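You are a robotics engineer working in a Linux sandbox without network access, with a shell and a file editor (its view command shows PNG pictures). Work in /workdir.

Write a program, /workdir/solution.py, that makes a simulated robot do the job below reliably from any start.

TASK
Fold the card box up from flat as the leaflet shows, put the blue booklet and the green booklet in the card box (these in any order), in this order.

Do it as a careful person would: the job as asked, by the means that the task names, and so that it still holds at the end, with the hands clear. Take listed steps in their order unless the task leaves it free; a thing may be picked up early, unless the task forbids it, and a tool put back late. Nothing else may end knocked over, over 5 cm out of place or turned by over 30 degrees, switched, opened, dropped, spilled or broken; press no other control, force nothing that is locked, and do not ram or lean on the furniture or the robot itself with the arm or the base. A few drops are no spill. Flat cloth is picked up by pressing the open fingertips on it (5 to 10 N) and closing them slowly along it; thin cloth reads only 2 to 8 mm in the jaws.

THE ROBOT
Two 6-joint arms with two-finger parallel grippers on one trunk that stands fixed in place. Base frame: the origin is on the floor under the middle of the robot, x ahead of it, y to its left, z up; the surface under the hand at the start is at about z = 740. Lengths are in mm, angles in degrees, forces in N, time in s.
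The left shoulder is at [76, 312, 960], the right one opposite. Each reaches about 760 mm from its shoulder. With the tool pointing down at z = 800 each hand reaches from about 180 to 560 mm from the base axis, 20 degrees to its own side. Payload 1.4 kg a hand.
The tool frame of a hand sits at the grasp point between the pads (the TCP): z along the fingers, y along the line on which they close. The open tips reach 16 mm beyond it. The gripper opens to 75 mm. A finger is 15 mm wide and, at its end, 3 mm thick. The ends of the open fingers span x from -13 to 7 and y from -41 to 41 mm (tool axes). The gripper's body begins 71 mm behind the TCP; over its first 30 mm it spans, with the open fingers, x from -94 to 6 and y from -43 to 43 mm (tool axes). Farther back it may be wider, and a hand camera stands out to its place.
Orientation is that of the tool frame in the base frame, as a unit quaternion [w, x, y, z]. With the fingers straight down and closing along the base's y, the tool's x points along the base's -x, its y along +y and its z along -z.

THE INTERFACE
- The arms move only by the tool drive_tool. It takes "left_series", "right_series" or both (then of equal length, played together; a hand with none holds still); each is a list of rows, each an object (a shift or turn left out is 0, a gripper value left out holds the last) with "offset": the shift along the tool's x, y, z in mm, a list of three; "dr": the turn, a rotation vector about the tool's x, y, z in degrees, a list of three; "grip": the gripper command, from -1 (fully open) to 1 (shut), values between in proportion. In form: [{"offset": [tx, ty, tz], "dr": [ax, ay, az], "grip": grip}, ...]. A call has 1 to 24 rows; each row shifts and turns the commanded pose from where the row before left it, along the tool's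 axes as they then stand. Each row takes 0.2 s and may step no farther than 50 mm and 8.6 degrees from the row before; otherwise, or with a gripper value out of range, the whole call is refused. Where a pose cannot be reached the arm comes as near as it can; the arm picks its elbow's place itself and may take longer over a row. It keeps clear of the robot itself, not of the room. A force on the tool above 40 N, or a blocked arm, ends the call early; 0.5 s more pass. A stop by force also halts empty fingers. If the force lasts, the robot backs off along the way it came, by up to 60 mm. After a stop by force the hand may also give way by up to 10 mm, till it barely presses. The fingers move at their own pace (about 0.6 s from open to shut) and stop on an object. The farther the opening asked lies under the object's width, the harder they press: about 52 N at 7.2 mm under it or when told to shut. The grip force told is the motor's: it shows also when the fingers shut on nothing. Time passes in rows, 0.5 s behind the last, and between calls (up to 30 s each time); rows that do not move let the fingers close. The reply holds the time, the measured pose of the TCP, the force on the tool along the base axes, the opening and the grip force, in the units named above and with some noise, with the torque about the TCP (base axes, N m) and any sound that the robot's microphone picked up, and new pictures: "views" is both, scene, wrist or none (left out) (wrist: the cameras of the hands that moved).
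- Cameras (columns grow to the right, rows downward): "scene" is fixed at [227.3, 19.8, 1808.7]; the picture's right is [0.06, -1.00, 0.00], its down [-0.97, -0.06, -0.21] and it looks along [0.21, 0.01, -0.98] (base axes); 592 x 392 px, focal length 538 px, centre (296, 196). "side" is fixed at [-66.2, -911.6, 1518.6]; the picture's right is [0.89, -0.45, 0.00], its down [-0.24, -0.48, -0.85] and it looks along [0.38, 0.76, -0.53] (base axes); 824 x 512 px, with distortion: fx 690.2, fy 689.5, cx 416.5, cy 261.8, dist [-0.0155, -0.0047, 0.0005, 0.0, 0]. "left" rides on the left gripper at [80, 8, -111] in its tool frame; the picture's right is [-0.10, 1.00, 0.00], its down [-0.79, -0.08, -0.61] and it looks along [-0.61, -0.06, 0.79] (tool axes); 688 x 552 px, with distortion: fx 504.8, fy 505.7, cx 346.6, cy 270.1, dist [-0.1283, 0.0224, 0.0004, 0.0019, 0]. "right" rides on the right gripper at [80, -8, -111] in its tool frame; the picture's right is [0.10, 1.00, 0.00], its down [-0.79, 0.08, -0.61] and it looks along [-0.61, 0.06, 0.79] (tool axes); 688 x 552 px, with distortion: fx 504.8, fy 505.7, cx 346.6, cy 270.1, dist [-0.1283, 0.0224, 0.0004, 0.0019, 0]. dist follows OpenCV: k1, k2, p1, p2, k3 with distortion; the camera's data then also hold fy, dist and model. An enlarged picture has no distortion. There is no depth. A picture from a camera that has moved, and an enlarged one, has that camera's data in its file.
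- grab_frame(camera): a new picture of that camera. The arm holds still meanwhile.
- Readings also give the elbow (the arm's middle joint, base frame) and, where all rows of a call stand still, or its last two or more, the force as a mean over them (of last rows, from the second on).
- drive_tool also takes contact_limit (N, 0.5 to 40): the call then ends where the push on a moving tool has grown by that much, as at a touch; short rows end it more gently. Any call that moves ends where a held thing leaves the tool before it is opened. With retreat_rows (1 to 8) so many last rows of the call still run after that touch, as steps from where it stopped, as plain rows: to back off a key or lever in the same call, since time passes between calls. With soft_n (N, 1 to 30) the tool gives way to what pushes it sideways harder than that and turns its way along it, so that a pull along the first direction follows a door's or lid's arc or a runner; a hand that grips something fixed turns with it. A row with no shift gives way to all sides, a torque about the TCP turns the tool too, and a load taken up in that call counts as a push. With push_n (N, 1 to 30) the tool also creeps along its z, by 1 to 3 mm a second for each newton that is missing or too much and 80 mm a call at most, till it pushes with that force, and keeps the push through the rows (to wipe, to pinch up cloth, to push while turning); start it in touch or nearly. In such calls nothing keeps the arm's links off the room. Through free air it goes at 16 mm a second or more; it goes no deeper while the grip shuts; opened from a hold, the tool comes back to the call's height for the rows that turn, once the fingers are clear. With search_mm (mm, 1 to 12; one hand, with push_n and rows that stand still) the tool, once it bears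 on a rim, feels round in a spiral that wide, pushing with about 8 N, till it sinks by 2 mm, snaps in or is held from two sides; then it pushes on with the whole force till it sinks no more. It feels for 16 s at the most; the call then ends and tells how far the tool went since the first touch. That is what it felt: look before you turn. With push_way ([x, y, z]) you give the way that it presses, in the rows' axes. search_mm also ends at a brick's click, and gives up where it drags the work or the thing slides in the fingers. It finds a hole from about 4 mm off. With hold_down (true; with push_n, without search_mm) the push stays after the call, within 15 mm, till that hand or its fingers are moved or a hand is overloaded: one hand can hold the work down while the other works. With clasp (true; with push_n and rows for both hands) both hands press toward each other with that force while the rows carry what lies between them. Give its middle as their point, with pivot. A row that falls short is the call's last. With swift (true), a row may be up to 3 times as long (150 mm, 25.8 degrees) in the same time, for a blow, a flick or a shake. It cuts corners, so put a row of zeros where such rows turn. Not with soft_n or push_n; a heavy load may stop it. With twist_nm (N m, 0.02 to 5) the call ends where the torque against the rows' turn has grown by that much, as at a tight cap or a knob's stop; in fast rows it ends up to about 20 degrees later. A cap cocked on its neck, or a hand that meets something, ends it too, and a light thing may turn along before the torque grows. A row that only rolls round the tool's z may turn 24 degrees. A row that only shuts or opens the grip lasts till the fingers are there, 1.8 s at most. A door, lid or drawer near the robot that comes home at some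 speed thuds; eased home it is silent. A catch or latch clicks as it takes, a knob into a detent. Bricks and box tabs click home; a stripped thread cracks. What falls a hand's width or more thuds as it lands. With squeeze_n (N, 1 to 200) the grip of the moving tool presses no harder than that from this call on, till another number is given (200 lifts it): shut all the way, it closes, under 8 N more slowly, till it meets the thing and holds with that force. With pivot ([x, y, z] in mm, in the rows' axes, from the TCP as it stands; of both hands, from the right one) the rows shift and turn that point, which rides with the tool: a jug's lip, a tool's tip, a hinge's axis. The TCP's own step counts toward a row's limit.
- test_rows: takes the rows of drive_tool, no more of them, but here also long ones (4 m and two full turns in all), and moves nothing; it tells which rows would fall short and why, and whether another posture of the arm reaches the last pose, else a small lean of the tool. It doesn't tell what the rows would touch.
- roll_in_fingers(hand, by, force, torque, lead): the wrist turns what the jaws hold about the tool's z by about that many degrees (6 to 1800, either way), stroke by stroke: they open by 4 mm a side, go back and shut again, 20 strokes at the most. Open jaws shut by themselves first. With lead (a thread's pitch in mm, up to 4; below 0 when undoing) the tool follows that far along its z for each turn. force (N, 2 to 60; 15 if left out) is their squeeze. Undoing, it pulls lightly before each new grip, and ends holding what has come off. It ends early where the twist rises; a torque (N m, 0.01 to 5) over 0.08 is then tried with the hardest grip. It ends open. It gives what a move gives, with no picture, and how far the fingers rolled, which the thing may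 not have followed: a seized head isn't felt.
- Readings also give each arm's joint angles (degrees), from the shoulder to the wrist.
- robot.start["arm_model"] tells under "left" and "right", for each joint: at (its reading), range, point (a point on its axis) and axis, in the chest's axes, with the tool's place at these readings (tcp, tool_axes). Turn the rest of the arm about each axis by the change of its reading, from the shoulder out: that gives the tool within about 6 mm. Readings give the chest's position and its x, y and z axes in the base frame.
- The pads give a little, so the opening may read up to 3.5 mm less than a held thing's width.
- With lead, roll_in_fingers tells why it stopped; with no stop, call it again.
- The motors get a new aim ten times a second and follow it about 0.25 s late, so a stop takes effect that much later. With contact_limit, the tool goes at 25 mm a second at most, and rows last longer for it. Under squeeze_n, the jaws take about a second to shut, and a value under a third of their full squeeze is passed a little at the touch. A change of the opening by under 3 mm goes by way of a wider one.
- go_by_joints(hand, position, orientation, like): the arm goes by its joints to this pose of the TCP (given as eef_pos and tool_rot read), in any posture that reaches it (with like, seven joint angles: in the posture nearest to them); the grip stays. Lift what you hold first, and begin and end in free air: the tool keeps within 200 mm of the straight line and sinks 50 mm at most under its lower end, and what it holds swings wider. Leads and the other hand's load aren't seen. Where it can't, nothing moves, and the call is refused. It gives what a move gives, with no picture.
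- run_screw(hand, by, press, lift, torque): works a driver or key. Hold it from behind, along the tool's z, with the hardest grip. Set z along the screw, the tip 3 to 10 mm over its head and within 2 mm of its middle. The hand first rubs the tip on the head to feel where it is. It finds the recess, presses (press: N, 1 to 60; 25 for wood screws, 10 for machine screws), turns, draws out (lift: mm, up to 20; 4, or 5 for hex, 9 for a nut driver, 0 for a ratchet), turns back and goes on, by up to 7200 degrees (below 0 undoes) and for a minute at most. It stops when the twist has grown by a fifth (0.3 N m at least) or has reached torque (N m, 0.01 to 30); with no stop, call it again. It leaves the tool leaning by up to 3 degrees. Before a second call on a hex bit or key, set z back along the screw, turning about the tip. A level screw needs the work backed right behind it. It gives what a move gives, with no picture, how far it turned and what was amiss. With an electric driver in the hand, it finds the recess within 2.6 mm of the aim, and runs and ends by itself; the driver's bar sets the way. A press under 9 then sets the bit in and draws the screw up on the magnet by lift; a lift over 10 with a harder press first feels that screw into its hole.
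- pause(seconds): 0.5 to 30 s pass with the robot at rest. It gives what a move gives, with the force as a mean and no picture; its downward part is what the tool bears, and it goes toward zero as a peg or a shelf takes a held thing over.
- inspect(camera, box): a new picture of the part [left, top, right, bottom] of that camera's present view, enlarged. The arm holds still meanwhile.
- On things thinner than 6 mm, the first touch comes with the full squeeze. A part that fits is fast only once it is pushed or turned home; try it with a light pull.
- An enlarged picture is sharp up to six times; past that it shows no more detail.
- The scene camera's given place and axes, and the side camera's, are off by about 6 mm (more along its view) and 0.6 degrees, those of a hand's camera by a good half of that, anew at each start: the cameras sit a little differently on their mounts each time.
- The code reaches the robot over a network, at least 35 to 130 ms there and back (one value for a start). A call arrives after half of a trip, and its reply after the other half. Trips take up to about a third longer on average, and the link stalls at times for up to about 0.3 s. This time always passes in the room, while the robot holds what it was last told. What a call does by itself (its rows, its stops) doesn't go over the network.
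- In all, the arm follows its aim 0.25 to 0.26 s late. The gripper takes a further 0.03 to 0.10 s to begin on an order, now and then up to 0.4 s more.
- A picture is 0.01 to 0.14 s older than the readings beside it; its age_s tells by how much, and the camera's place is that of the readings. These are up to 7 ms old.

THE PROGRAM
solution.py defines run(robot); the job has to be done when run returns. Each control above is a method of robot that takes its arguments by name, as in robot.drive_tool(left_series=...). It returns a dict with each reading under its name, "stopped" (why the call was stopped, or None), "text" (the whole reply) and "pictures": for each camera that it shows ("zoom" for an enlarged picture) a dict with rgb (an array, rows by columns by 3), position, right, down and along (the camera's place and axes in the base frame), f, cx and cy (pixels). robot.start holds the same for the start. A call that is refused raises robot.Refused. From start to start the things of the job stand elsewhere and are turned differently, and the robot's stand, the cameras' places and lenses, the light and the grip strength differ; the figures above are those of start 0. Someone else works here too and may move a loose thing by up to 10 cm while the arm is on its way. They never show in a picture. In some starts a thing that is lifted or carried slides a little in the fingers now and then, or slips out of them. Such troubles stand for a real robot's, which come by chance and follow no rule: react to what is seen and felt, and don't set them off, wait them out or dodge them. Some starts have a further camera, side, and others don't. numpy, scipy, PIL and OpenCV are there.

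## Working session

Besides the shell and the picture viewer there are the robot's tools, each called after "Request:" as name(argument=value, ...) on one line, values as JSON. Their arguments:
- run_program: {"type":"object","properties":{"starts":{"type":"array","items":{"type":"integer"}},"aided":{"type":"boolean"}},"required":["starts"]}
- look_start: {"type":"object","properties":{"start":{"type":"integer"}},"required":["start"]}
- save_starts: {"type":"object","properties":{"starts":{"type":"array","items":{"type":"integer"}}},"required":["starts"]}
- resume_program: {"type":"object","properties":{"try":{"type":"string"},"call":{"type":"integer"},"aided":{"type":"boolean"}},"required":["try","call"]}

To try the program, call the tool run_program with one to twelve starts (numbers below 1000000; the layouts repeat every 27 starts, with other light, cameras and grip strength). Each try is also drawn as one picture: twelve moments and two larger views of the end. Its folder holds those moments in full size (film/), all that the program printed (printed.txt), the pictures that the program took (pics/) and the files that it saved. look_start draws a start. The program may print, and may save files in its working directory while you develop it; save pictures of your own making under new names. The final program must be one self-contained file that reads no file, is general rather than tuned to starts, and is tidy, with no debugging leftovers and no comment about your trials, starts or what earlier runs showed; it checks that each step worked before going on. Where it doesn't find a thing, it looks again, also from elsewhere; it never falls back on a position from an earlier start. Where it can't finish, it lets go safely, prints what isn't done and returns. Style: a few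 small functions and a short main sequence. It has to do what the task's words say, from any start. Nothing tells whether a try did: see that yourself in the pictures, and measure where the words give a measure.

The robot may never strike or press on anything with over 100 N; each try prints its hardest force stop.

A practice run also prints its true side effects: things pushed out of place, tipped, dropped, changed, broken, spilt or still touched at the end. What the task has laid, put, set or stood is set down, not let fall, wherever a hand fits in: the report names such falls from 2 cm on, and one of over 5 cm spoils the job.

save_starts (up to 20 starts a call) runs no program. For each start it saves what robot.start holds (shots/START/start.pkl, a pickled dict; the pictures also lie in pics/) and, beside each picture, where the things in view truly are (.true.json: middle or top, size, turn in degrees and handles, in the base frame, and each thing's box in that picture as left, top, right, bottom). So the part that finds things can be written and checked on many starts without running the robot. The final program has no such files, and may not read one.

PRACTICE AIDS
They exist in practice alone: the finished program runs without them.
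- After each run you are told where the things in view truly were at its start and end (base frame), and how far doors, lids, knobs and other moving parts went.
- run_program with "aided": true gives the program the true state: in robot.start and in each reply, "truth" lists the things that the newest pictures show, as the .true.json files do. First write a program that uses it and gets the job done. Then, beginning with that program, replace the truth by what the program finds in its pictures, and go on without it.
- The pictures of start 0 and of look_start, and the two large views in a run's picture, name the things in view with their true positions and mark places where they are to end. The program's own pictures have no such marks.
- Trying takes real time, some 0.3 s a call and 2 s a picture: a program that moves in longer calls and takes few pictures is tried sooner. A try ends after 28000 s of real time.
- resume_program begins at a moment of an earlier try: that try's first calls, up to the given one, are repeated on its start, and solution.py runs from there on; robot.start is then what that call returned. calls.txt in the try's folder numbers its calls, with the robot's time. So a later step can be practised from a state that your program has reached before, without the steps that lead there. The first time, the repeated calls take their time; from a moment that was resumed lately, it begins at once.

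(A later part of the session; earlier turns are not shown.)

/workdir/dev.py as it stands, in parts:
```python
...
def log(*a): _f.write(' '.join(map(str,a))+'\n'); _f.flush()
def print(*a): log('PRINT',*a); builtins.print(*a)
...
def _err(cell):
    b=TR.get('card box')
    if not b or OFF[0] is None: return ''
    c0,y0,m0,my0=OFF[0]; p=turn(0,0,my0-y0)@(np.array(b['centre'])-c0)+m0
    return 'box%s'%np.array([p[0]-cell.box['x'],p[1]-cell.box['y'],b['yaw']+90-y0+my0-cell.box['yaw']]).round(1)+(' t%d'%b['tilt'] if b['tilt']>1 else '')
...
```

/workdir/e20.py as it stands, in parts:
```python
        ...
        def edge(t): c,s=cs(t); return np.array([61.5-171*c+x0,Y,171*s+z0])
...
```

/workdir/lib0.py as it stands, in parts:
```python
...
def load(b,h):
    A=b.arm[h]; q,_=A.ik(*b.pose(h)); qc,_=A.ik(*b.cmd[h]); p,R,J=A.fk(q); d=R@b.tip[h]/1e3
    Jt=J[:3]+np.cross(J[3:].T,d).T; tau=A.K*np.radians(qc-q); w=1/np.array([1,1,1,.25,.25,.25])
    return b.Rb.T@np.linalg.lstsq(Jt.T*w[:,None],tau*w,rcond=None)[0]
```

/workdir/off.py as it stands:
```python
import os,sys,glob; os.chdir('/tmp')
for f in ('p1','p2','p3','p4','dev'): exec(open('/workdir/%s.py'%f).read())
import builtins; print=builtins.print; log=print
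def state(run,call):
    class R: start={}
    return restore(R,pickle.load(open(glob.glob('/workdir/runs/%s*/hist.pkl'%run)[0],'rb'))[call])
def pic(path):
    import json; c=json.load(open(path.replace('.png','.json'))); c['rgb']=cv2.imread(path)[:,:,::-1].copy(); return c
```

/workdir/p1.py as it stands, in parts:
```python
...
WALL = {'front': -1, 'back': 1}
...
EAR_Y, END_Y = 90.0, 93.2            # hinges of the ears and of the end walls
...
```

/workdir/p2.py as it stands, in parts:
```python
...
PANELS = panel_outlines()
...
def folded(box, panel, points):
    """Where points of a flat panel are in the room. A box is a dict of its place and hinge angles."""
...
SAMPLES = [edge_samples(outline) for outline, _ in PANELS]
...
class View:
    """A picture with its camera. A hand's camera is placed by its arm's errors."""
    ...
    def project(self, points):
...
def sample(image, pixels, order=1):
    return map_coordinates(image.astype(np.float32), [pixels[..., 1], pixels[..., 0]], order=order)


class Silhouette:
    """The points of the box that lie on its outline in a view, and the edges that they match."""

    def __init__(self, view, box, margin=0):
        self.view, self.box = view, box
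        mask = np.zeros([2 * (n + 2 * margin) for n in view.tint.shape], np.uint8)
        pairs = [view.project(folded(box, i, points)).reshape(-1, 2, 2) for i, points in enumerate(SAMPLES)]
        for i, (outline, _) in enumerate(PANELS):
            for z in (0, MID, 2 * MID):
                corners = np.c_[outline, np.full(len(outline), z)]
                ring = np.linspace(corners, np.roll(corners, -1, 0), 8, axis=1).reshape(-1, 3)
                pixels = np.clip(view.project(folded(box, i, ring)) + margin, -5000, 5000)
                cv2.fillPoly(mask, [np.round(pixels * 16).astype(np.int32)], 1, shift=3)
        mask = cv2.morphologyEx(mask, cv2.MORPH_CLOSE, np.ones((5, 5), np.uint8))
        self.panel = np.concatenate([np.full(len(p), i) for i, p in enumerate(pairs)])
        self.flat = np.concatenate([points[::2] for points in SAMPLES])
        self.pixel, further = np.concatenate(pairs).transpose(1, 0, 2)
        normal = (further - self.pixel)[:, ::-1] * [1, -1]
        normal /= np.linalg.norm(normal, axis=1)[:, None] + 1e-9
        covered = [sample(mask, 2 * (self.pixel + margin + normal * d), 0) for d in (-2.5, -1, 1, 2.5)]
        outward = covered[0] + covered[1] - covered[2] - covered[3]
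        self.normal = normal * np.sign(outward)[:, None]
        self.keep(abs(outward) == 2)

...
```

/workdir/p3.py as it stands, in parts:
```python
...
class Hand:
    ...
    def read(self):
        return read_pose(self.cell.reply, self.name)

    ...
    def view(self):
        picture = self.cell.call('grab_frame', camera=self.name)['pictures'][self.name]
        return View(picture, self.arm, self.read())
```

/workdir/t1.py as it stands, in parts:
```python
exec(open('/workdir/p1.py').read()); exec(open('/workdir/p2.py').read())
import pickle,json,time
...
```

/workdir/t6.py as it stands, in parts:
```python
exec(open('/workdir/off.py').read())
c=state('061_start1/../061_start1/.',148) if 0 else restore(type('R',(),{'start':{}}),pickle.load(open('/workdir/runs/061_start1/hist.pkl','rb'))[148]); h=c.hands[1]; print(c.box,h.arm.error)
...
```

```bash
cd /workdir; grep -E "^(11[2-9]|12[0-3]|15[7-9]|16[0-9]|17[0-3]) |NOTE" runs/062_start25/log.txt | cut -c1-110; for d in runs/06[0-2]*; do echo $d $(grep -E "NOTE.*click|roll_flap:1[3-7]|press_r" $d/log.txt | sed -E 's/.*click, click/CLICK/; s/.*roll_flap:13.*(.wt[0-9]+).*/P\1/; s/.*roll_flap:16.*(.wt[0-9]+).*/r\1/; s/.*roll_flap:16.*/r/; s/.*roll_flap:17.*/|/; s/.*press_r.*/press/'); done
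```

```text
112 roll_flap:7 l [-24 89 33] e [1 -7 3] op24.7 lwt61 box[-3.2 -11.7 0]
114 roll_flap:9 l [-24 89 29] e [1 -7 3] op37.9 lwt99 liw12 box[-3.2 -11.7 0]
115 roll_flap:11 l [-23 73 29] e [2 -10 3] op24.1 liw56 box[-2.2 -10.6 0]
116 roll_flap:12 l [-23 74 27] e [2 -13 1] op26.4  box[-2.2 -10.6 0]
117 roll_flap:13 l op8.6 lwt70 liw110 box[-2.2 -10.6 0]
118 roll_flap:16 l [-24 79 26] e [1 -11 -1] op9.3 lwt74 liw106 box[-2.2 -10.6 0]
   NOTE 119 heard: click, click
119 roll_flap:16 l [-21 76 26] e [4 -14 0] op11.9 lwt80 liw100 box[-0.2 -12.6 0]
   NOTE 120 stopped in row 1 (left hand): the force on the tool passed its limit at 40 N (the readings are fro
120 roll_flap:17 l op21.5 liw97 box[-0.2 -11.6 0]
121 roll_flap:18 l [-26 89 94] e [-1 1 -6] op21.5  box[0.8 -7.6 0]
122 let_go:2 r [-57 33 32] e [6 -5 10] op2.2 fw84 box[4.8 -3.6 0] t2
123 let_go:3 r op30.4  box[4.8 -2.6 0]
157 sweep_fla:14 r [-24 66 73] e [1 1 2] op49.9 riw13 rwt35 box[-4.5 -1.1 -0.5]
158 steady:2 l [-63 35 24] e [-2 0 1] op2.3  box[-4.5 -1.1 -0.5]
159 roll_flap:7 r [-24 92 35] e [1 -4 2] op42.4 rwt50 box[-3.5 -1.1 -0.5]
160 roll_flap:7 r [-24 91 36] e [1 -5 3] op34.5 riw11 rwt56 box[-3.5 -0.1 -0.5]
161 roll_flap:7 r [-23 92 34] e [2 -4 1] op27.9 rwt67 box[-3.5 -0.1 -0.5]
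   NOTE 162 stopped in row 3 (right hand): the held thing left the tool; the commanded pose is now the measure
163 roll_flap:7 r [-23 93 23] e [2 -3 -7] op25.0 riw31 rwt99 row87 box[-2.6 0.9 -0.5]
165 roll_flap:9 r [-27 92 20] e [-2 -4 -6] op38.3  box[-2.6 0.9 -0.5]
166 roll_flap:11 r [-24 80 21] e [1 -3 -5] op27.2 riw64 rwt95 box[-2.6 0.9 -0.5]
167 roll_flap:12 r [-24 81 21] e [1 -6 -5] op26.9  box[-2.6 0.9 -0.5]
168 roll_flap:13 r op9.0 riw109 rwt70 row90 box[-2.6 0.9 0.5]
169 roll_flap:16 r [-22 84 20] e [3 -6 -1] op9.8 riw107 rwt73 box[-1.6 2.9 0.5]
170 roll_flap:16 r [-20 83 19] e [5 -7 0] op13.6 riw105 rwt75 box[-0.6 3.9 0.5]
171 roll_flap:17 r op21.4  box[-0.6 3.9 0.5]
172 roll_flap:18 r [-28 88 93] e [-3 0 -7] op21.7 riw101 rwt77 box[-0.6 2.9 0.5]
173 press_rid:3 r [-8 86 104] e [2 0 -1] op21.7  box[-0.6 2.9 0.5]
   NOTE 175 heard: click, click
runs/060_start2 Plwt69 rlwt73 CLICK rlwt80 | Prwt74 rrwt77 CLICK rrwt80 |
runs/061_start1 Plwt70 rlwt73 CLICK rlwt79 | Prwt69 rrwt70 r | press press CLICK press press
runs/061_start13 Plwt71 rlwt76 CLICK rlwt82 | Prwt69 rrwt73 CLICK rrwt80 |
runs/061_start7
runs/062_start1 Plwt70 rlwt74 CLICK rlwt80 | Prwt68 rrwt72 rrwt77 | press press CLICK press press
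runs/062_start24 Plwt71 rlwt76 CLICK rlwt80 | Prwt70 rrwt73 CLICK rrwt79 |
runs/062_start25 Plwt70 rlwt74 CLICK rlwt80 | Prwt70 rrwt73 rrwt75 | press press CLICK press press
runs/062_start6 Plwt71 rlwt75 CLICK rlwt80 | Prwt69 rrwt74 CLICK rrwt80 |
runs/062_start7
```

```bash
cd /workdir; grep -E "^(9[6-9]|10[0-6]) " runs/062_start25/log.txt | cut -c1-110; for d in runs/062*; do grep -E "sweep_fla:(4|8) " $d/log.txt | sed -E 's/sweep_fla//; s/ op[0-9.]+//'| tr '\n' '|' | cut -c1-330; echo; done
```

```text
96 FIT n 141 back 88.8/88.8 [400.7 9.8 2.4] box[-0.2 -1.6 0]
97 close_end:8 l [-25 171 119] e [0 1 -1] op75.1  box[-0.2 -1.6 0]
98 sweep_fla:3 l [-25 217 38] e [0 1 2] op0.0  box[-0.2 -1.6 0]
99 sweep_fla:4 r [-69 32 75] e [-1 1 -3] op2.2 fw49 box[-7.2 -3.7 1] t23
100 sweep_fla:5 l [-22 186 24] e [3 6 -4] op0.0 low2 fw51 box[-6.2 -9.7 0] t20
101 sweep_fla:6 r [-68 40 25] e [-5 8 2] op2.2 low9 fw83 lwt9 liw8 box[-3.2 -10.7 0]
101 sweep_fla:6 l [-22 178 25] e [3 5 -4] op0.0  box[-3.2 -10.7 0]
102 sweep_fla:8 l [-24 136 71] e [1 1 -1] op0.0 low47 box[-3.2 -10.7 0]
103 sweep_fla:10 l [-24 134 74] e [1 -1 2] op49.6 low52 lwt6 liw5 box[-3.2 -10.7 0]
104 sweep_fla:11 l [-25 93 85] e [0 -3 2] op49.7 low79 box[-3.2 -10.7 0]
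105 steady:2 r [-65 41 25] e [-3 2 3] op2.2 rbe-15 lfe88 fw88 box[-3.2 -10.7 0]
106 sweep_fla:13 l [-25 75 84] e [0 -3 2] op49.9 low90 lbe90 box[-3.2 -10.7 0]
107 :4 r [-69 30 74] e [-1 0 -4] fw49 box[-7.3 -2.7 -0.1] t23|110 :8 l [-23 135 70] e [2 0 -2] low50 box[-0.3 -4.6 -0.1]|157 :4 l [-69 40 75] e [-1 2 -2] fw83 box[-2.5 6 -0.3] t11|160 :8 r [-25 136 70] e [0 1 -2] row52 box[-1.5 0 -0.3]|

99 :4 r [-69 35 74] e [-1 1 -3] fw50 box[-4.4 -9.4 -0.1] t23|102 :8 l [-25 136 72] e [0 1 0] lwt9 low45 box[-1.4 -12.4 -1.1]|149 :4 l [-70 39 73] e [-2 2 -4] fw83 box[-4.5 4.9 -0.6] t11|152 :8 r [-24 136 71] e [1 1 -1] row51 box[-3.4 -0.1 -1.6]|

99 :4 r [-69 32 75] e [-1 1 -3] fw49 box[-7.2 -3.7 1] t23|102 :8 l [-24 136 71] e [1 1 -1] low47 box[-3.2 -10.7 0]|149 :4 l [-70 39 73] e [-2 4 -5] fw83 box[-6.6 5.9 0.5] t11|152 :8 r [-23 136 72] e [2 1 0] row52 box[-4.5 -1.1 -0.5]|

98 :4 r [-70 26 73] e [-2 0 -4] fw50 box[-8.4 -5.8 -0.2] t21|101 :8 l [-25 136 71] e [0 1 -1] low45 lwt9 liw8 box[-2.3 -11.8 -0.2]|148 :4 l [-69 40 76] e [-1 2 -2] fw84 box[-3.8 5.5 0.3] t11|151 :8 r [-24 135 70] e [1 0 -2] row52 box[-2.8 2.5 -0.7]|
```

```bash
cd /workdir; cat >> off.py <<'E'
def views(run):
    for d in sorted(glob.glob('/workdir/runs/%s*'%run)):
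        P=[p for p in sorted(glob.glob(d+'/pics/*.png')) if '/000_' not in p]
        for n,k,place,axes,box,tr in pickle.load(open(d+'/views.pkl','rb')):
            def mk(p=P[k-1],place=place,axes=axes):
                v=View(pic(p)); v.place,v.axes=place,axes; return v
            yield d.split('/')[-1],n,P[k-1].split('_')[-1][:-4],mk,box,tr
E
cat > t7.py <<'E'
exec(open('/workdir/off.py').read())
def edge_strength(view,box,hinge):
    panel=next(i for i,(_,h) in enumerate(PANELS) if h and h[0][0]==hinge)
    flat=SAMPLES[panel].reshape(-1,2,3); flat=flat[abs(flat[:,0,1])>EAR_Y+8]
    pixel,further=view.project(folded(box,panel,flat.reshape(-1,3))).reshape(-1,2,2).transpose(1,0,2)
    normal=(further-pixel)[:,::-1]*[1,-1]; normal/=np.linalg.norm(normal,axis=1)[:,None]+1e-9
    line=sample(np.log(view.light),pixel[:,None]+normal[:,None]*np.arange(-4,5)[:,None])
    step=abs(line[:,3:]-line[:,:-3]).max(1)*(line.min(1)>0)
    return np.minimum(step,0.25).mean()
for d,n,cam,mk,box,tr in views('062'):
    if isinstance(box,dict) and box.get('front',0)>75 and box.get('back',0)>75 and box.get(cam+' outer',0)==0:
        v=mk(); o=[]
        for w in WALL:
            e=f'{cam} {w} ear'; A=np.arange(-60,121,3); S=np.array([edge_strength(v,{**box,e:a},e) for a in A]); k=S.argmax()
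            o.append('%d/%d s%.2f alt%.2f'%(A[k],tr['card box '+e],S[k],S[abs(A-A[k])>20].max()))
        print(d,n,cam,*o,sep='  ')
E
python3 t7.py
```

```text
062_start1  91  left  0/0 s0.24 alt0.15  -21/-19 s0.24 alt0.15
062_start1  104  left  87/87 s0.22 alt0.13  81/84 s0.22 alt0.15
062_start1  141  right  0/0 s0.25 alt0.14  -21/-19 s0.22 alt0.13
062_start1  154  right  84/86 s0.22 alt0.16  84/86 s0.20 alt0.11
062_start24  83  left  0/0 s0.24 alt0.12  -24/-23 s0.25 alt0.18
062_start24  96  left  93/87 s0.21 alt0.19  93/87 s0.20 alt0.17
062_start24  133  right  0/0 s0.25 alt0.13  -24/-22 s0.23 alt0.17
062_start24  146  right  87/87 s0.22 alt0.17  87/89 s0.23 alt0.14
062_start25  83  left  0/0 s0.23 alt0.12  -15/-15 s0.24 alt0.14
062_start25  96  left  90/86 s0.22 alt0.10  90/87 s0.21 alt0.16
062_start25  133  right  0/0 s0.25 alt0.12  -15/-15 s0.25 alt0.15
062_start25  146  right  90/88 s0.23 alt0.09  87/88 s0.23 alt0.15
062_start6  82  left  0/0 s0.23 alt0.13  -24/-22 s0.23 alt0.18
062_start6  95  left  93/86 s0.21 alt0.15  90/87 s0.22 alt0.16
062_start6  132  right  0/0 s0.25 alt0.11  -21/-22 s0.24 alt0.16
062_start6  145  right  90/87 s0.21 alt0.18  90/88 s0.23 alt0.17
```

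```bash
cd /workdir; cat > t7.py <<'E'
exec(open('/workdir/off.py').read())
def steps(view,box,hinge):
    panel=next(i for i,(_,h) in enumerate(PANELS) if h and h[0][0]==hinge)
    flat=SAMPLES[panel].reshape(-1,2,3); flat=flat[abs(flat[:,0,1])>EAR_Y+8]
    pixel,further=view.project(folded(box,panel,flat.reshape(-1,3))).reshape(-1,2,2).transpose(1,0,2)
    normal=(further-pixel)[:,::-1]*[1,-1]; normal/=np.linalg.norm(normal,axis=1)[:,None]+1e-9
    line=sample(np.log(view.light),pixel[:,None]+normal[:,None]*np.arange(-5,6)[:,None])
    return abs(line[:,3:]-line[:,:-3]).max(1)*(line.min(1)>0)
F={'c.25':lambda s:np.minimum(s,.25).mean(),'c.5':lambda s:np.minimum(s,.5).mean(),'mean':lambda s:s.mean(),'log':lambda s:np.exp(np.log(s+.03).mean())}
R={k:[] for k in F}
for d,n,cam,mk,box,tr in views('062'):
    if isinstance(box,dict) and box.get('front',0)>75 and box.get('back',0)>75 and box.get(cam+' outer',0)==0:
        v=mk()
        for w in WALL:
            e=f'{cam} {w} ear'; A=np.arange(-60,121,3); T=[steps(v,{**box,e:a},e) for a in A]
            for key,f in F.items():
                S=np.array([f(t) for t in T]); k=S.argmax(); R[key].append((A[k]-tr['card box '+e],S[k]/S[abs(A-A[k])>20].max()))
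for k,r in R.items(): r=np.array(r); print(k,r[:,0].min(),r[:,0].max(),np.sort(r[:,1])[:6].round(2).tolist())
E
python3 t7.py
```

```text
c.25 -3.0 5.700000000000003 [1.03, 1.04, 1.11, 1.18, 1.22, 1.25]
c.5 -3.0 6.099999999999994 [1.09, 1.17, 1.19, 1.22, 1.38, 1.39]
mean -3.0 6.099999999999994 [1.19, 1.37, 1.46, 1.66, 1.68, 1.7]
log -3.0 6.099999999999994 [1.64, 1.69, 1.71, 1.83, 1.85, 2.07]
```

```bash
cd /workdir; cat >> p2.py <<'E'


def measure_hinge(view, box, hinge, angles):
    """The angle, among these, at which the free edges of the hinge's panel fall on edges in the picture."""
    panel = next(i for i, (_, hinges) in enumerate(PANELS) if hinges and hinges[0][0] == hinge)
    _, axis, at = PANELS[panel][1][0]
    flat = SAMPLES[panel].reshape(-1, 2, 3)
    flat, shade = flat[abs(flat[:, 0, axis] - at) > 8].reshape(-1, 3), np.log(view.light)

    def strength(angle):
        pixel, normal = with_normals(view.project(folded({**box, hinge: angle}, panel, flat)))
        line = sample(shade, pixel[:, None] + normal[:, None] * np.arange(-5, 6)[:, None])
        return np.log(0.03 + abs(line[:, 3:] - line[:, :-3]).max(1) * (line.min(1) > 0)).mean()

    return max(angles, key=strength)
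E
python3 - <<'E'
s=open('/workdir/p2.py').read()
s=s.replace('''class Silhouette:''','''def with_normals(pixels):
    """Projected edge samples, without their followers but with unit vectors across the edge."""
    normal = (pixels[1::2] - pixels[::2])[:, ::-1] * [1, -1]
    return pixels[::2], normal / (np.linalg.norm(normal, axis=1)[:, None] + 1e-9)


class Silhouette:''')
s=s.replace('''        self.view, self.box = view, box
''','''        self.view = view
''')
s=s.replace('''        pairs = [view.project(folded(box, i, points)).reshape(-1, 2, 2) for i, points in enumerate(SAMPLES)]
''','')
s=s.replace('''        self.panel = np.concatenate([np.full(len(p), i) for i, p in enumerate(pairs)])
        self.flat = np.concatenate([points[::2] for points in SAMPLES])
        self.pixel, further = np.concatenate(pairs).transpose(1, 0, 2)
        normal = (further - self.pixel)[:, ::-1] * [1, -1]
        normal /= np.linalg.norm(normal, axis=1)[:, None] + 1e-9
''','''        self.panel = np.concatenate([np.full(len(flat) // 2, i) for i, flat in enumerate(SAMPLES)])
        self.flat = np.concatenate(SAMPLES)[::2]
        points = np.concatenate([folded(box, i, flat) for i, flat in enumerate(SAMPLES)])
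        self.pixel, normal = with_normals(view.project(points))
''')
open('/workdir/p2.py','w').write(s)
E
cat > t7.py <<'E'
exec(open('/workdir/off.py').read())
for d,n,cam,mk,box,tr in views('062'):
    if isinstance(box,dict) and cam!='scene' and 'tilt' not in box:
        v=mk(); o=[]
        for w in ('front','back',cam+' outer'):
            a=measure_hinge(v,box,w,range(0,111,3)); o.append('%d/%d'%(a,tr.get('card box '+w+' wall',-1)))
        print(n,*o,end=' | ')
E
python3 t7.py; echo; grep -E "let_go:2" runs/062_start25/log.txt
```

```text
34 3/0 0/0 0/0 | 42 3/0 0/0 0/0 | 65 105/94 105/36 63/0 | 87 63/64 108/89 66/0 | 91 102/87 105/89 0/0 | 104 102/88 108/89 87/0 | 135 84/84 87/87 87/89 | 141 102/87 108/87 0/0 | 154 99/87 87/88 87/0 | 201 90/89 90/88 87/89 | 222 93/89 105/88 87/89 | 34 3/0 108/0 0/0 | 57 108/94 105/36 66/0 | 79 69/64 102/90 3/0 | 83 105/87 105/90 0/0 | 96 87/87 93/88 93/0 | 127 84/84 93/88 57/89 | 133 105/87 93/88 0/0 | 146 87/87 90/89 87/0 | 189 93/89 90/89 87/89 | 210 90/89 90/89 105/89 | 34 0/0 96/0 3/0 | 57 105/94 102/37 78/0 | 79 66/63 102/88 0/0 | 83 87/86 105/88 0/0 | 96 87/86 90/88 87/0 | 127 84/84 105/88 102/89 | 133 87/87 90/88 0/0 | 146 90/87 90/89 90/0 | 194 90/88 90/89 87/89 | 217 87/88 90/89 99/89 | 34 0/0 78/0 3/0 | 57 108/94 102/36 63/0 | 78 60/63 102/90 3/0 | 82 87/86 102/90 0/0 | 95 87/86 93/88 90/0 | 126 84/84 93/88 90/89 | 132 102/88 90/88 0/0 | 145 90/88 93/90 90/0 | 188 93/89 90/90 87/89 | 34 0/0 72/0 3/0 | 42 66/0 3/0 6/0 | 
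122 let_go:2 r [-57 33 32] e [6 -5 10] op2.2 fw84 box[4.8 -3.6 0] t2
177 let_go:2 l [-59 29 29] e [3 -7 7] op2.0  box[1.5 -5.1 -0.5] t4
```

```bash
cd /workdir; ls; cat mk.sh; cat lg.sh; wc -l p1.py p2.py p3.py p4.py dev.py; cat p1.py
```

```text
__pycache__
ana1.py
ana2.py
ana3.py
ana4.py
dev.py
dry.py
e1.py
e10.py
e11.py
e12.py
e13.py
e14.py
e15.py
e16.py
e17.py
e18.py
e19.py
e2.py
e20.py
e21.py
e22.py
e23.py
e24.py
e25.py
e26.py
e27.py
e28.py
e29.py
e3.py
e30.py
e31.py
e32.py
e33.py
e34.py
e35.py
e36.py
e37.py
e38.py
e39.py
e4.py
e5.py
e6.py
e7.py
e8.py
e9.py
fit0.py
geo.py
idk.py
kin.py
last.sh
lg.sh
lib0.py
mk.sh
off.py
p1.py
p2.py
p3.py
p4.py
pics
rect.py
res.py
runs
sheet.py
shots
solution.py
st.py
start0
state.py
t1.py
t2.py
t3.py
t4.py
t5.py
t6.py
t7.py
view
#!/bin/bash
# mk.sh -> dev build; mk.sh final; mk.sh RUNDIRPREFIX CALL 'python body of resumed(cell,left,right)'
cd /workdir
if [ "$1" = final ]; then cat p1.py p2.py p3.py p4.py > solution.py; exit; fi
cat p1.py p2.py p3.py p4.py dev.py > solution.py
if [ -n "$2" ]; then python3 - "$@" >> solution.py <<'P'
import sys,glob,pickle
H=pickle.load(open(glob.glob('runs/%s*/hist.pkl'%sys.argv[1])[0],'rb')); print('STATE=%r'%H[int(sys.argv[2])])
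print('def resumed(cell,left,right):\n'+''.join('    '+l+'\n' for l in sys.argv[3].split('\n')))
P
fi
python3 -m py_compile solution.py
#!/bin/bash
# lg.sh RUN [n] : short summary of each start of a run
for d in /workdir/runs/$1*; do echo "== $(basename $d) $(grep TRUE $d/log.txt) $(grep END $d/log.txt)"; grep -E "NOTE|STOP|PRINT" $d/log.txt | cut -c1-170; grep -A12 Traceback $d/printed.txt | tail -4; [ -n "$2" ] && tail -n $2 $d/log.txt | cut -c1-140; done
  110 p1.py
  261 p2.py
  134 p3.py
  411 p4.py
   92 dev.py
 1008 total
"""Fold the card tray up from flat, then lay the blue and the green booklet in it.

Lengths are in mm, angles in degrees, forces in N. Places on the box are given in its own frame:
the origin lies on the work board under the middle of the base, x points to the back wall and y to
the left end. Moves are written for the left hand; for the right one they are mirrored in y.
"""
import re
from collections import namedtuple

import cv2
import numpy as np
from scipy.ndimage import map_coordinates
from scipy.optimize import least_squares
from scipy.spatial.transform import Rotation

SIDE = {'left': 1, 'right': -1}
WALL = {'front': -1, 'back': 1}
BOARD_Z = 752.0                      # top of the work board
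MID = 1.4                            # half the card's thickness
WALL_X, WALL_HEIGHT = 61.5, 48.2     # hinge and height of the long walls
EAR_Y, END_Y = 90.0, 93.2            # hinges of the ears and of the end walls
BOOKLET = np.array([86.0, 56.0, 22.0])
TIP = np.array([5.0, 0.0, 16.0])     # end of the shut fingers, in tool axes


class Failed(Exception):
    """A step did not work."""


def turn(*vector):
    """The rotation matrix of a rotation vector."""
    return cv2.Rodrigues(np.radians(np.array(vector, float)))[0]


def rotvec(matrix):
    return np.degrees(cv2.Rodrigues(matrix)[0].ravel())


def cos_sin(angle):
    return np.cos(np.radians(angle)), np.sin(np.radians(angle))


def read_pose(reply, hand):
    w, x, y, z = reply[hand + '_tool_rot']
    return np.array(reply[hand + '_eef_pos']), Rotation.from_quat([x, y, z, w]).as_matrix()


class Arm:
    """Kinematics of one arm, with the errors of its readings and the give of its joints."""

    STIFFNESS = np.array([80, 80, 80, 10, 10, 10.0])  # N m / rad
    ERROR_SPREAD = np.array([2, 2, 2, 3, 3, 3, 12, 12, 0.3, 3, 3, 7, 0.4, 0.4, 0.4])

    def __init__(self, start, hand):
        model, chest = start['arm_model'][hand], np.array(start['chest position'])
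        used = [i for i, axis in enumerate(model['axis']) if any(axis)]
        self.axes = [np.array(model['axis'][i]) / np.linalg.norm(model['axis'][i]) for i in used]
        self.points = np.array(model['point'])[used] + chest
        self.at = np.array(model['at'])[used]
        self.limits = np.array(model['range'])[used].T + [[1.5], [-1.5]]
        self.limits[0, 2] = 35  # the elbow stays bent
        self.tcp = np.array(model['tcp']) + chest
        self.tool = Rotation.from_matrix(np.array(model['tool_axes']).T).as_matrix()
        self.error = np.zeros(15)  # joint offsets, shift of the base, shift and turn of the camera

    def forward(self, joints, tip=(0, 0, 0)):
        """Place of a point of the tool, the tool's axes and that point's Jacobian."""
        rot, shift, axes, points = np.eye(3), np.zeros(3), [], []
        for axis, point, angle in zip(self.axes, self.points, joints - self.at):
            axes.append(rot @ axis)
            points.append(rot @ point + shift)
            step = turn(*axis * angle)
            shift, rot = rot @ (point - step @ point) + shift, rot @ step
        place = rot @ (self.tcp + self.tool @ tip) + shift
        return place, rot @ self.tool, np.c_[np.cross(axes, place - points) / 1e3, axes].T

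    def inverse(self, place, rot, tip=(0, 0, 0), slack=0):
        """Joints for a pose. At a joint's limit (moved by slack) the place counts, not the turn."""
        joints, weight = np.array([25, 40, 95, 40, 80, 0.0]), np.array([1, 1, 1, 0.04, 0.04, 0.04])
        low, high = self.limits + slack
        for _ in range(40):
            now, axes, jacobian = self.forward(joints, tip)
            miss = np.r_[(place - now) / 1e3, np.radians(rotvec(rot @ axes.T))] * weight
            free = np.ones(6)
            for _ in range(2):
                a = jacobian * weight[:, None] * free
                step = np.degrees(np.linalg.solve(a.T @ a + 1e-5 * np.eye(6), a.T @ miss))
                free = free * ~((joints <= low) & (step < 0) | (joints >= high) & (step > 0))
            if abs(step).max() < 0.005:
                break
            joints = np.clip(joints + step / max(1, abs(step).max() / 20), low, high)
        return joints

    def joints_of(self, pose):
        return self.inverse(*pose, slack=np.array([[-18], [10]]))

    def true_pose(self, joints, error=None):
        error = self.error if error is None else error
        place, rot, _ = self.forward(joints + error[:6])
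        return place + error[6:9], rot

    def command(self, place, rot, tip, force):
        """The pose to ask for, so that the tip truly comes to the place and pushes with the force."""
        offset = self.error[:6]
        for _ in range(2):
            joints = self.inverse(place - self.error[6:9], rot, tip, offset)
            give = np.degrees(self.forward(joints, tip)[2][:3].T @ force / self.STIFFNESS)
            offset = self.error[:6] - give
        return self.forward(np.clip(joints - offset, *self.limits))[:2]
```

```bash
cd /workdir; cat p2.py
```

```text
# ---------------------------------------------------------------------------------- the box's shape

def panel_outlines():
    """The outline of each panel of the flat blank, with the hinges that carry it, outermost first."""
    def mirrored(half):
        return half + [(-x, y) for x, y in half[::-1]]

    panels = [(mirrored([(WALL_X, -END_Y), (WALL_X, END_Y)]), [])]
    for wall, sx in WALL.items():
        long_hinge = (wall, 0, sx * WALL_X)
        edge = sx * (WALL_X + WALL_HEIGHT)
        panels.append(([(sx * WALL_X, -EAR_Y), (edge, -EAR_Y), (edge, EAR_Y), (sx * WALL_X, EAR_Y)], [long_hinge]))
        for end, sy in SIDE.items():
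            ear = np.array([(63.5, 90), (107.2, 90), (105.5, 122), (92, 147), (69.3, 147), (63.5, 141)])
            panels.append((ear * [sx, sy], [(f'{end} {wall} ear', 1, sy * EAR_Y), long_hinge]))
    for end, sy in SIDE.items():
        hinges = []
        for name, half in (('outer', [(63, END_Y), (63, 141.2)]), ('top', [(59, 141.2), (59, 148.1)]),
                           ('inner', [(59, 148.1), (56, 194), (45, 194), (43, 197.3), (23, 197.3), (21, 194)])):
            hinges = [(f'{end} {name}', 1, sy * half[0][1])] + hinges
            panels.append((np.array(mirrored(half)) * [1, sy], hinges))
    return [(np.array(outline, float), hinges) for outline, hinges in panels]


PANELS = panel_outlines()


def bend(points, axis, at, angle):
    """Turn points upwards about the crease that lies at this coordinate of the flat blank."""
    c, s = cos_sin(angle * np.sign(at))
    along, up, out = points[:, axis] - at, points[:, 2] - MID, points.copy()
    out[:, axis], out[:, 2] = at + along * c - up * s, MID + along * s + up * c
    return out


def box_frame(box):
    return np.array([box['x'], box['y'], BOARD_Z + box.get('z', 0)]), turn(0, 0, box['yaw'])


def folded(box, panel, points):
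    """Where points of a flat panel are in the room. A box is a dict of its place and hinge angles."""
    for name, axis, at in PANELS[panel][1]:
        points = bend(points, axis, at, box.get(name, 0))
    if 'tilt' in box and ('back', 0, WALL_X) not in PANELS[panel][1]:  # all but the back wall is tipped up
        points = bend(points, 0, WALL_X, -box['tilt'])
    origin, axes = box_frame(box)
    return points @ axes.T + origin


def edge_samples(outline):
    """Points about 4 mm apart on both faces of a panel's edge, each followed by one a step further."""
    samples = []
    for a, b in zip(outline, np.roll(outline, -1, 0)):
        length = np.linalg.norm(b - a)
        for s in np.linspace(2, length - 2, int(length / 4.5)):
            samples += [[*(a + (b - a) * t / length), z] for z in (0, 2 * MID) for t in (s, s + 1)]
    return np.array(samples)


SAMPLES = [edge_samples(outline) for outline, _ in PANELS]


# ------------------------------------------------------------------------------------------ seeing

class View:
    """A picture with its camera. A hand's camera is placed by its arm's errors."""

    def __init__(self, picture, arm=None, pose=None):
        self.picture, self.arm = picture, arm
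        self.place = np.array(picture['position'], float)
        self.axes = np.array([picture['right'], picture['down'], picture['along']]).T
        if arm:
            self.joints = arm.joints_of(pose)
            self.mount = pose[1].T @ (self.place - pose[0]), pose[1].T @ self.axes
            self.set_error(arm.error)
        self.rgb = cv2.GaussianBlur(picture['rgb'].astype(np.float32), (0, 0), 1.0)
        self.light = self.rgb.sum(2) + 10
        self.warmth = self.rgb[..., 0] - self.rgb[..., 2]
        self.tint = self.warmth / self.light
        self.card = (self.tint > 0.08) & (self.light > 130)
        self.board = (self.tint < 0.03) & (self.light > 70)

    def set_error(self, error):
        place, rot = self.arm.true_pose(self.joints, error)
        self.axes = rot @ self.mount[1] @ turn(*error[12:])
        self.place = place + rot @ self.mount[0] + self.axes @ error[9:12]

    def project(self, points):
        p, q = self.picture, (points - self.place) @ self.axes
        x, y = np.moveaxis(q[..., :2] / np.maximum(q[..., 2:], 1), -1, 0)
        k1, k2, p1, p2, k3 = p.get('dist', np.zeros(5))
        r = np.minimum(x * x + y * y, 1.5)
        gain = 1 + k1 * r + k2 * r ** 2 + k3 * r ** 3
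        x, y = x * gain + 2 * p1 * x * y + p2 * (r + 2 * x * x), y * gain + p1 * (r + 2 * y * y) + 2 * p2 * x * y
        return np.stack([p['f'] * x + p['cx'], p.get('fy', p['f']) * y + p['cy']], -1)

    def on_level(self, pixels, z):
        """The points at this height that these pixels show."""
        p = self.picture
        lens = np.array([[p['f'], 0, p['cx']], [0, p.get('fy', p['f']), p['cy']], [0, 0, 1]])
        flat = cv2.undistortPoints(pixels.astype(float), lens, np.array(p.get('dist', np.zeros(5)), float))[:, 0]
        rays = np.c_[flat, np.ones(len(flat))] @ self.axes.T
        return self.place + rays * (z - self.place[2]) / np.minimum(rays[:, 2:], -1e-3)

    def pixels_per_mm(self, box):
        return self.picture['f'] / np.linalg.norm(self.place - box_frame(box)[0])


def sample(image, pixels, order=1):
    return map_coordinates(image.astype(np.float32), [pixels[..., 1], pixels[..., 0]], order=order)


def with_normals(pixels):
    """Projected edge samples, without their followers but with unit vectors across the edge."""
    normal = (pixels[1::2] - pixels[::2])[:, ::-1] * [1, -1]
    return pixels[::2], normal / (np.linalg.norm(normal, axis=1)[:, None] + 1e-9)


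class Silhouette:
    """The points of the box that lie on its outline in a view, and the edges that they match."""

    def __init__(self, view, box, margin=0):
        self.view = view
        mask = np.zeros([2 * (n + 2 * margin) for n in view.tint.shape], np.uint8)
        for i, (outline, _) in enumerate(PANELS):
            for z in (0, MID, 2 * MID):
                corners = np.c_[outline, np.full(len(outline), z)]
                ring = np.linspace(corners, np.roll(corners, -1, 0), 8, axis=1).reshape(-1, 3)
                pixels = np.clip(view.project(folded(box, i, ring)) + margin, -5000, 5000)
                cv2.fillPoly(mask, [np.round(pixels * 16).astype(np.int32)], 1, shift=3)
        mask = cv2.morphologyEx(mask, cv2.MORPH_CLOSE, np.ones((5, 5), np.uint8))
        self.panel = np.concatenate([np.full(len(flat) // 2, i) for i, flat in enumerate(SAMPLES)])
        self.flat = np.concatenate(SAMPLES)[::2]
        points = np.concatenate([folded(box, i, flat) for i, flat in enumerate(SAMPLES)])
        self.pixel, normal = with_normals(view.project(points))
        covered = [sample(mask, 2 * (self.pixel + margin + normal * d), 0) for d in (-2.5, -1, 1, 2.5)]
        outward = covered[0] + covered[1] - covered[2] - covered[3]
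        self.normal = normal * np.sign(outward)[:, None]
        self.keep(abs(outward) == 2)

    def keep(self, chosen):
        for name in ('panel', 'flat', 'pixel', 'normal'):
            setattr(self, name, getattr(self, name)[chosen])

    def points(self, box):
        points = np.zeros((len(self.flat), 3))
        for i in set(self.panel):
            points[self.panel == i] = folded(box, i, self.flat[self.panel == i])
        return points

    def match(self, reach):
        """Move each point to the sharpest step from card to board nearby; drop those without."""
        steps = np.arange(-reach - 3, reach + 3.1, 0.5)
        line = self.pixel[:, None] + self.normal[:, None] * steps[:, None]
        tint, warmth, light = (sample(image, line) for image in (self.view.tint, self.view.warmth, self.view.light))
        inner, outer = slice(0, -12), slice(12, None)
        good = (tint[:, inner] - tint[:, outer] > 0.11) & (tint[:, inner] > 0.06) & (tint[:, outer] < 0.05)
        good &= (light[:, inner] > 110) & (light[:, outer] > 50)
        slope = (warmth[:, 4:-8] - warmth[:, 8:-4]) * good
        peak = np.clip(slope - 0.7 * slope.max(1, keepdims=True), 0, None)
        peak *= abs(np.arange(slope.shape[1]) - slope.argmax(1)[:, None]) <= 4
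        self.pixel = self.pixel + self.normal * (peak @ steps[6:-6] / (peak.sum(1) + 1e-9))[:, None]
        self.keep(slope.max(1) > 3)
        return self

    def misses(self, box):
        return ((self.view.project(self.points(box)) - self.pixel) * self.normal).sum(1)


def slide_box(view, box, reach):
    """Slide the box over the board to where most of its outline lies between card and board."""
    scale = view.pixels_per_mm(box)
    outline = Silhouette(view, box, int(reach * scale))
    outline.keep(slice(None, None, max(1, len(outline.flat) // 200)))
    grid = np.arange(-reach, reach + 1, 4)
    shifts = np.stack(np.meshgrid(grid, grid, 0), -1).reshape(-1, 1, 3)
    pixels, step = view.project(outline.points(box) + shifts), (1 + 3.5 * scale) * outline.normal
    score = (sample(view.card, pixels - step, 0) * sample(view.board, pixels + step, 0)).sum(1)
    x, y, _ = shifts[(score - 0.01 * np.linalg.norm(shifts[:, 0], axis=1)).argmax(), 0]
    return {**box, 'x': box['x'] + x, 'y': box['y'] + y}


def fit_box(view, box, spread, reach):
    """Fit the box's values named in spread to a view. Also gives the number of points that agree."""
    box = slide_box(view, box, reach)
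    names, scale = list(spread), np.array(list(spread.values()), float)
    first, values = np.array([box.get(n, 0) for n in names], float), np.zeros(len(names))
    state = lambda v: {**box, **dict(zip(names, first + v * scale))}
    for width in np.array([10, 7.5, 5, 3, 1]) * max(0.8, view.pixels_per_mm(box)) + 1.5:
        outline = Silhouette(view, state(values)).match(width)
        if len(outline.flat) < 20:
            return box, 0
        values = robust_fit(lambda v: outline.misses(state(v)) / max(1.5, width / 3), values)
    return state(values), int((abs(outline.misses(state(values))) < 1.5).sum())


def robust_fit(misses, values):
    """Least squares that tolerates stray misses; the values are expected to be about 0 +- 1."""
    weight = 1
    for _ in range(3):
        values = least_squares(lambda v: np.r_[misses(v) * weight, v], values, method='lm', max_nfev=60).x
        weight = 1 / np.sqrt(1 + (2 * misses(values)) ** 2)
    return values


def fit_arm(arm, views, box, touches=()):
    """Find the arm's errors from its views of the flat blank (the last is new) and its touches on it."""
    def misses(values):
        error = values * arm.ERROR_SPREAD
        for view in views:
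            view.set_error(error)
        tips = [place + rot @ TIP for place, rot in (arm.true_pose(joints, error) for joints in touches)]
        heights = np.repeat([tip[2] - BOARD_Z - 2 * MID for tip in tips], 60) / 4
        return np.concatenate([outline.misses(box) / noise for outline in outlines] + [heights])

    seen = slide_box(views[-1], box, 72 if len(views) == 1 else 32)
    for width in (24, 16, 10, 6, 3):
        outlines = [Silhouette(view, box).match(min(width, 6)) for view in views[:-1]]
        outlines.append(Silhouette(views[-1], seen).match(width))
        noise, seen = max(2, width / 3), box
        values = robust_fit(misses, arm.error / arm.ERROR_SPREAD)
        arm.error = values * arm.ERROR_SPREAD
        misses(values)
    return [int((abs(outline.misses(box)) < 2).sum()) for outline in outlines]



def find_cover(view, colour, near, within):
    """The middle of a booklet's cover and the direction of its short side, or None."""
    red, green, blue = np.moveaxis(view.rgb, -1, 0) / view.light
    vivid = blue - 1.6 * green + 0.6 * red if colour == 'blue' else green - np.maximum(red, blue)
    gap = np.ones((int(4 * view.picture['f'] / np.linalg.norm(view.place - near)) * 2 + 1,) * 2, np.uint8)
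    best, least = None, 30
    for level in np.arange(0.01, 0.13, 0.01):
        mask = cv2.morphologyEx(np.uint8((vivid > level) & (view.light > 25)), cv2.MORPH_OPEN, np.ones((3, 3)))
        mask = cv2.morphologyEx(mask, cv2.MORPH_CLOSE, gap)
        for contour in cv2.findContours(mask, cv2.RETR_EXTERNAL, cv2.CHAIN_APPROX_SIMPLE)[0]:
            if cv2.contourArea(contour) < 300:
                continue
            points = view.on_level(contour, BOARD_Z + BOOKLET[2])[:, :2].astype(np.float32)
            middle, size, yaw = cv2.minAreaRect(points)
            misfit = abs(np.sort(size) - BOOKLET[1::-1]).sum() + 100 * (1 - cv2.contourArea(points) / np.prod(size))
            if misfit < least and np.linalg.norm(middle - near[:2]) < within:
                best, least = (np.array([*middle, BOARD_Z + BOOKLET[2]]), yaw + 90 * (size[0] > size[1])), misfit
    return best


def measure_hinge(view, box, hinge, angles):
    """The angle, among these, at which the free edges of the hinge's panel fall on edges in the picture."""
    panel = next(i for i, (_, hinges) in enumerate(PANELS) if hinges and hinges[0][0] == hinge)
    _, axis, at = PANELS[panel][1][0]
    flat = SAMPLES[panel].reshape(-1, 2, 3)
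    flat, shade = flat[abs(flat[:, 0, axis] - at) > 8].reshape(-1, 3), np.log(view.light)

    def strength(angle):
        pixel, normal = with_normals(view.project(folded({**box, hinge: angle}, panel, flat)))
        line = sample(shade, pixel[:, None] + normal[:, None] * np.arange(-5, 6)[:, None])
        return np.log(0.03 + abs(line[:, 3:] - line[:, :-3]).max(1) * (line.min(1) > 0)).mean()

    return max(angles, key=strength)
```

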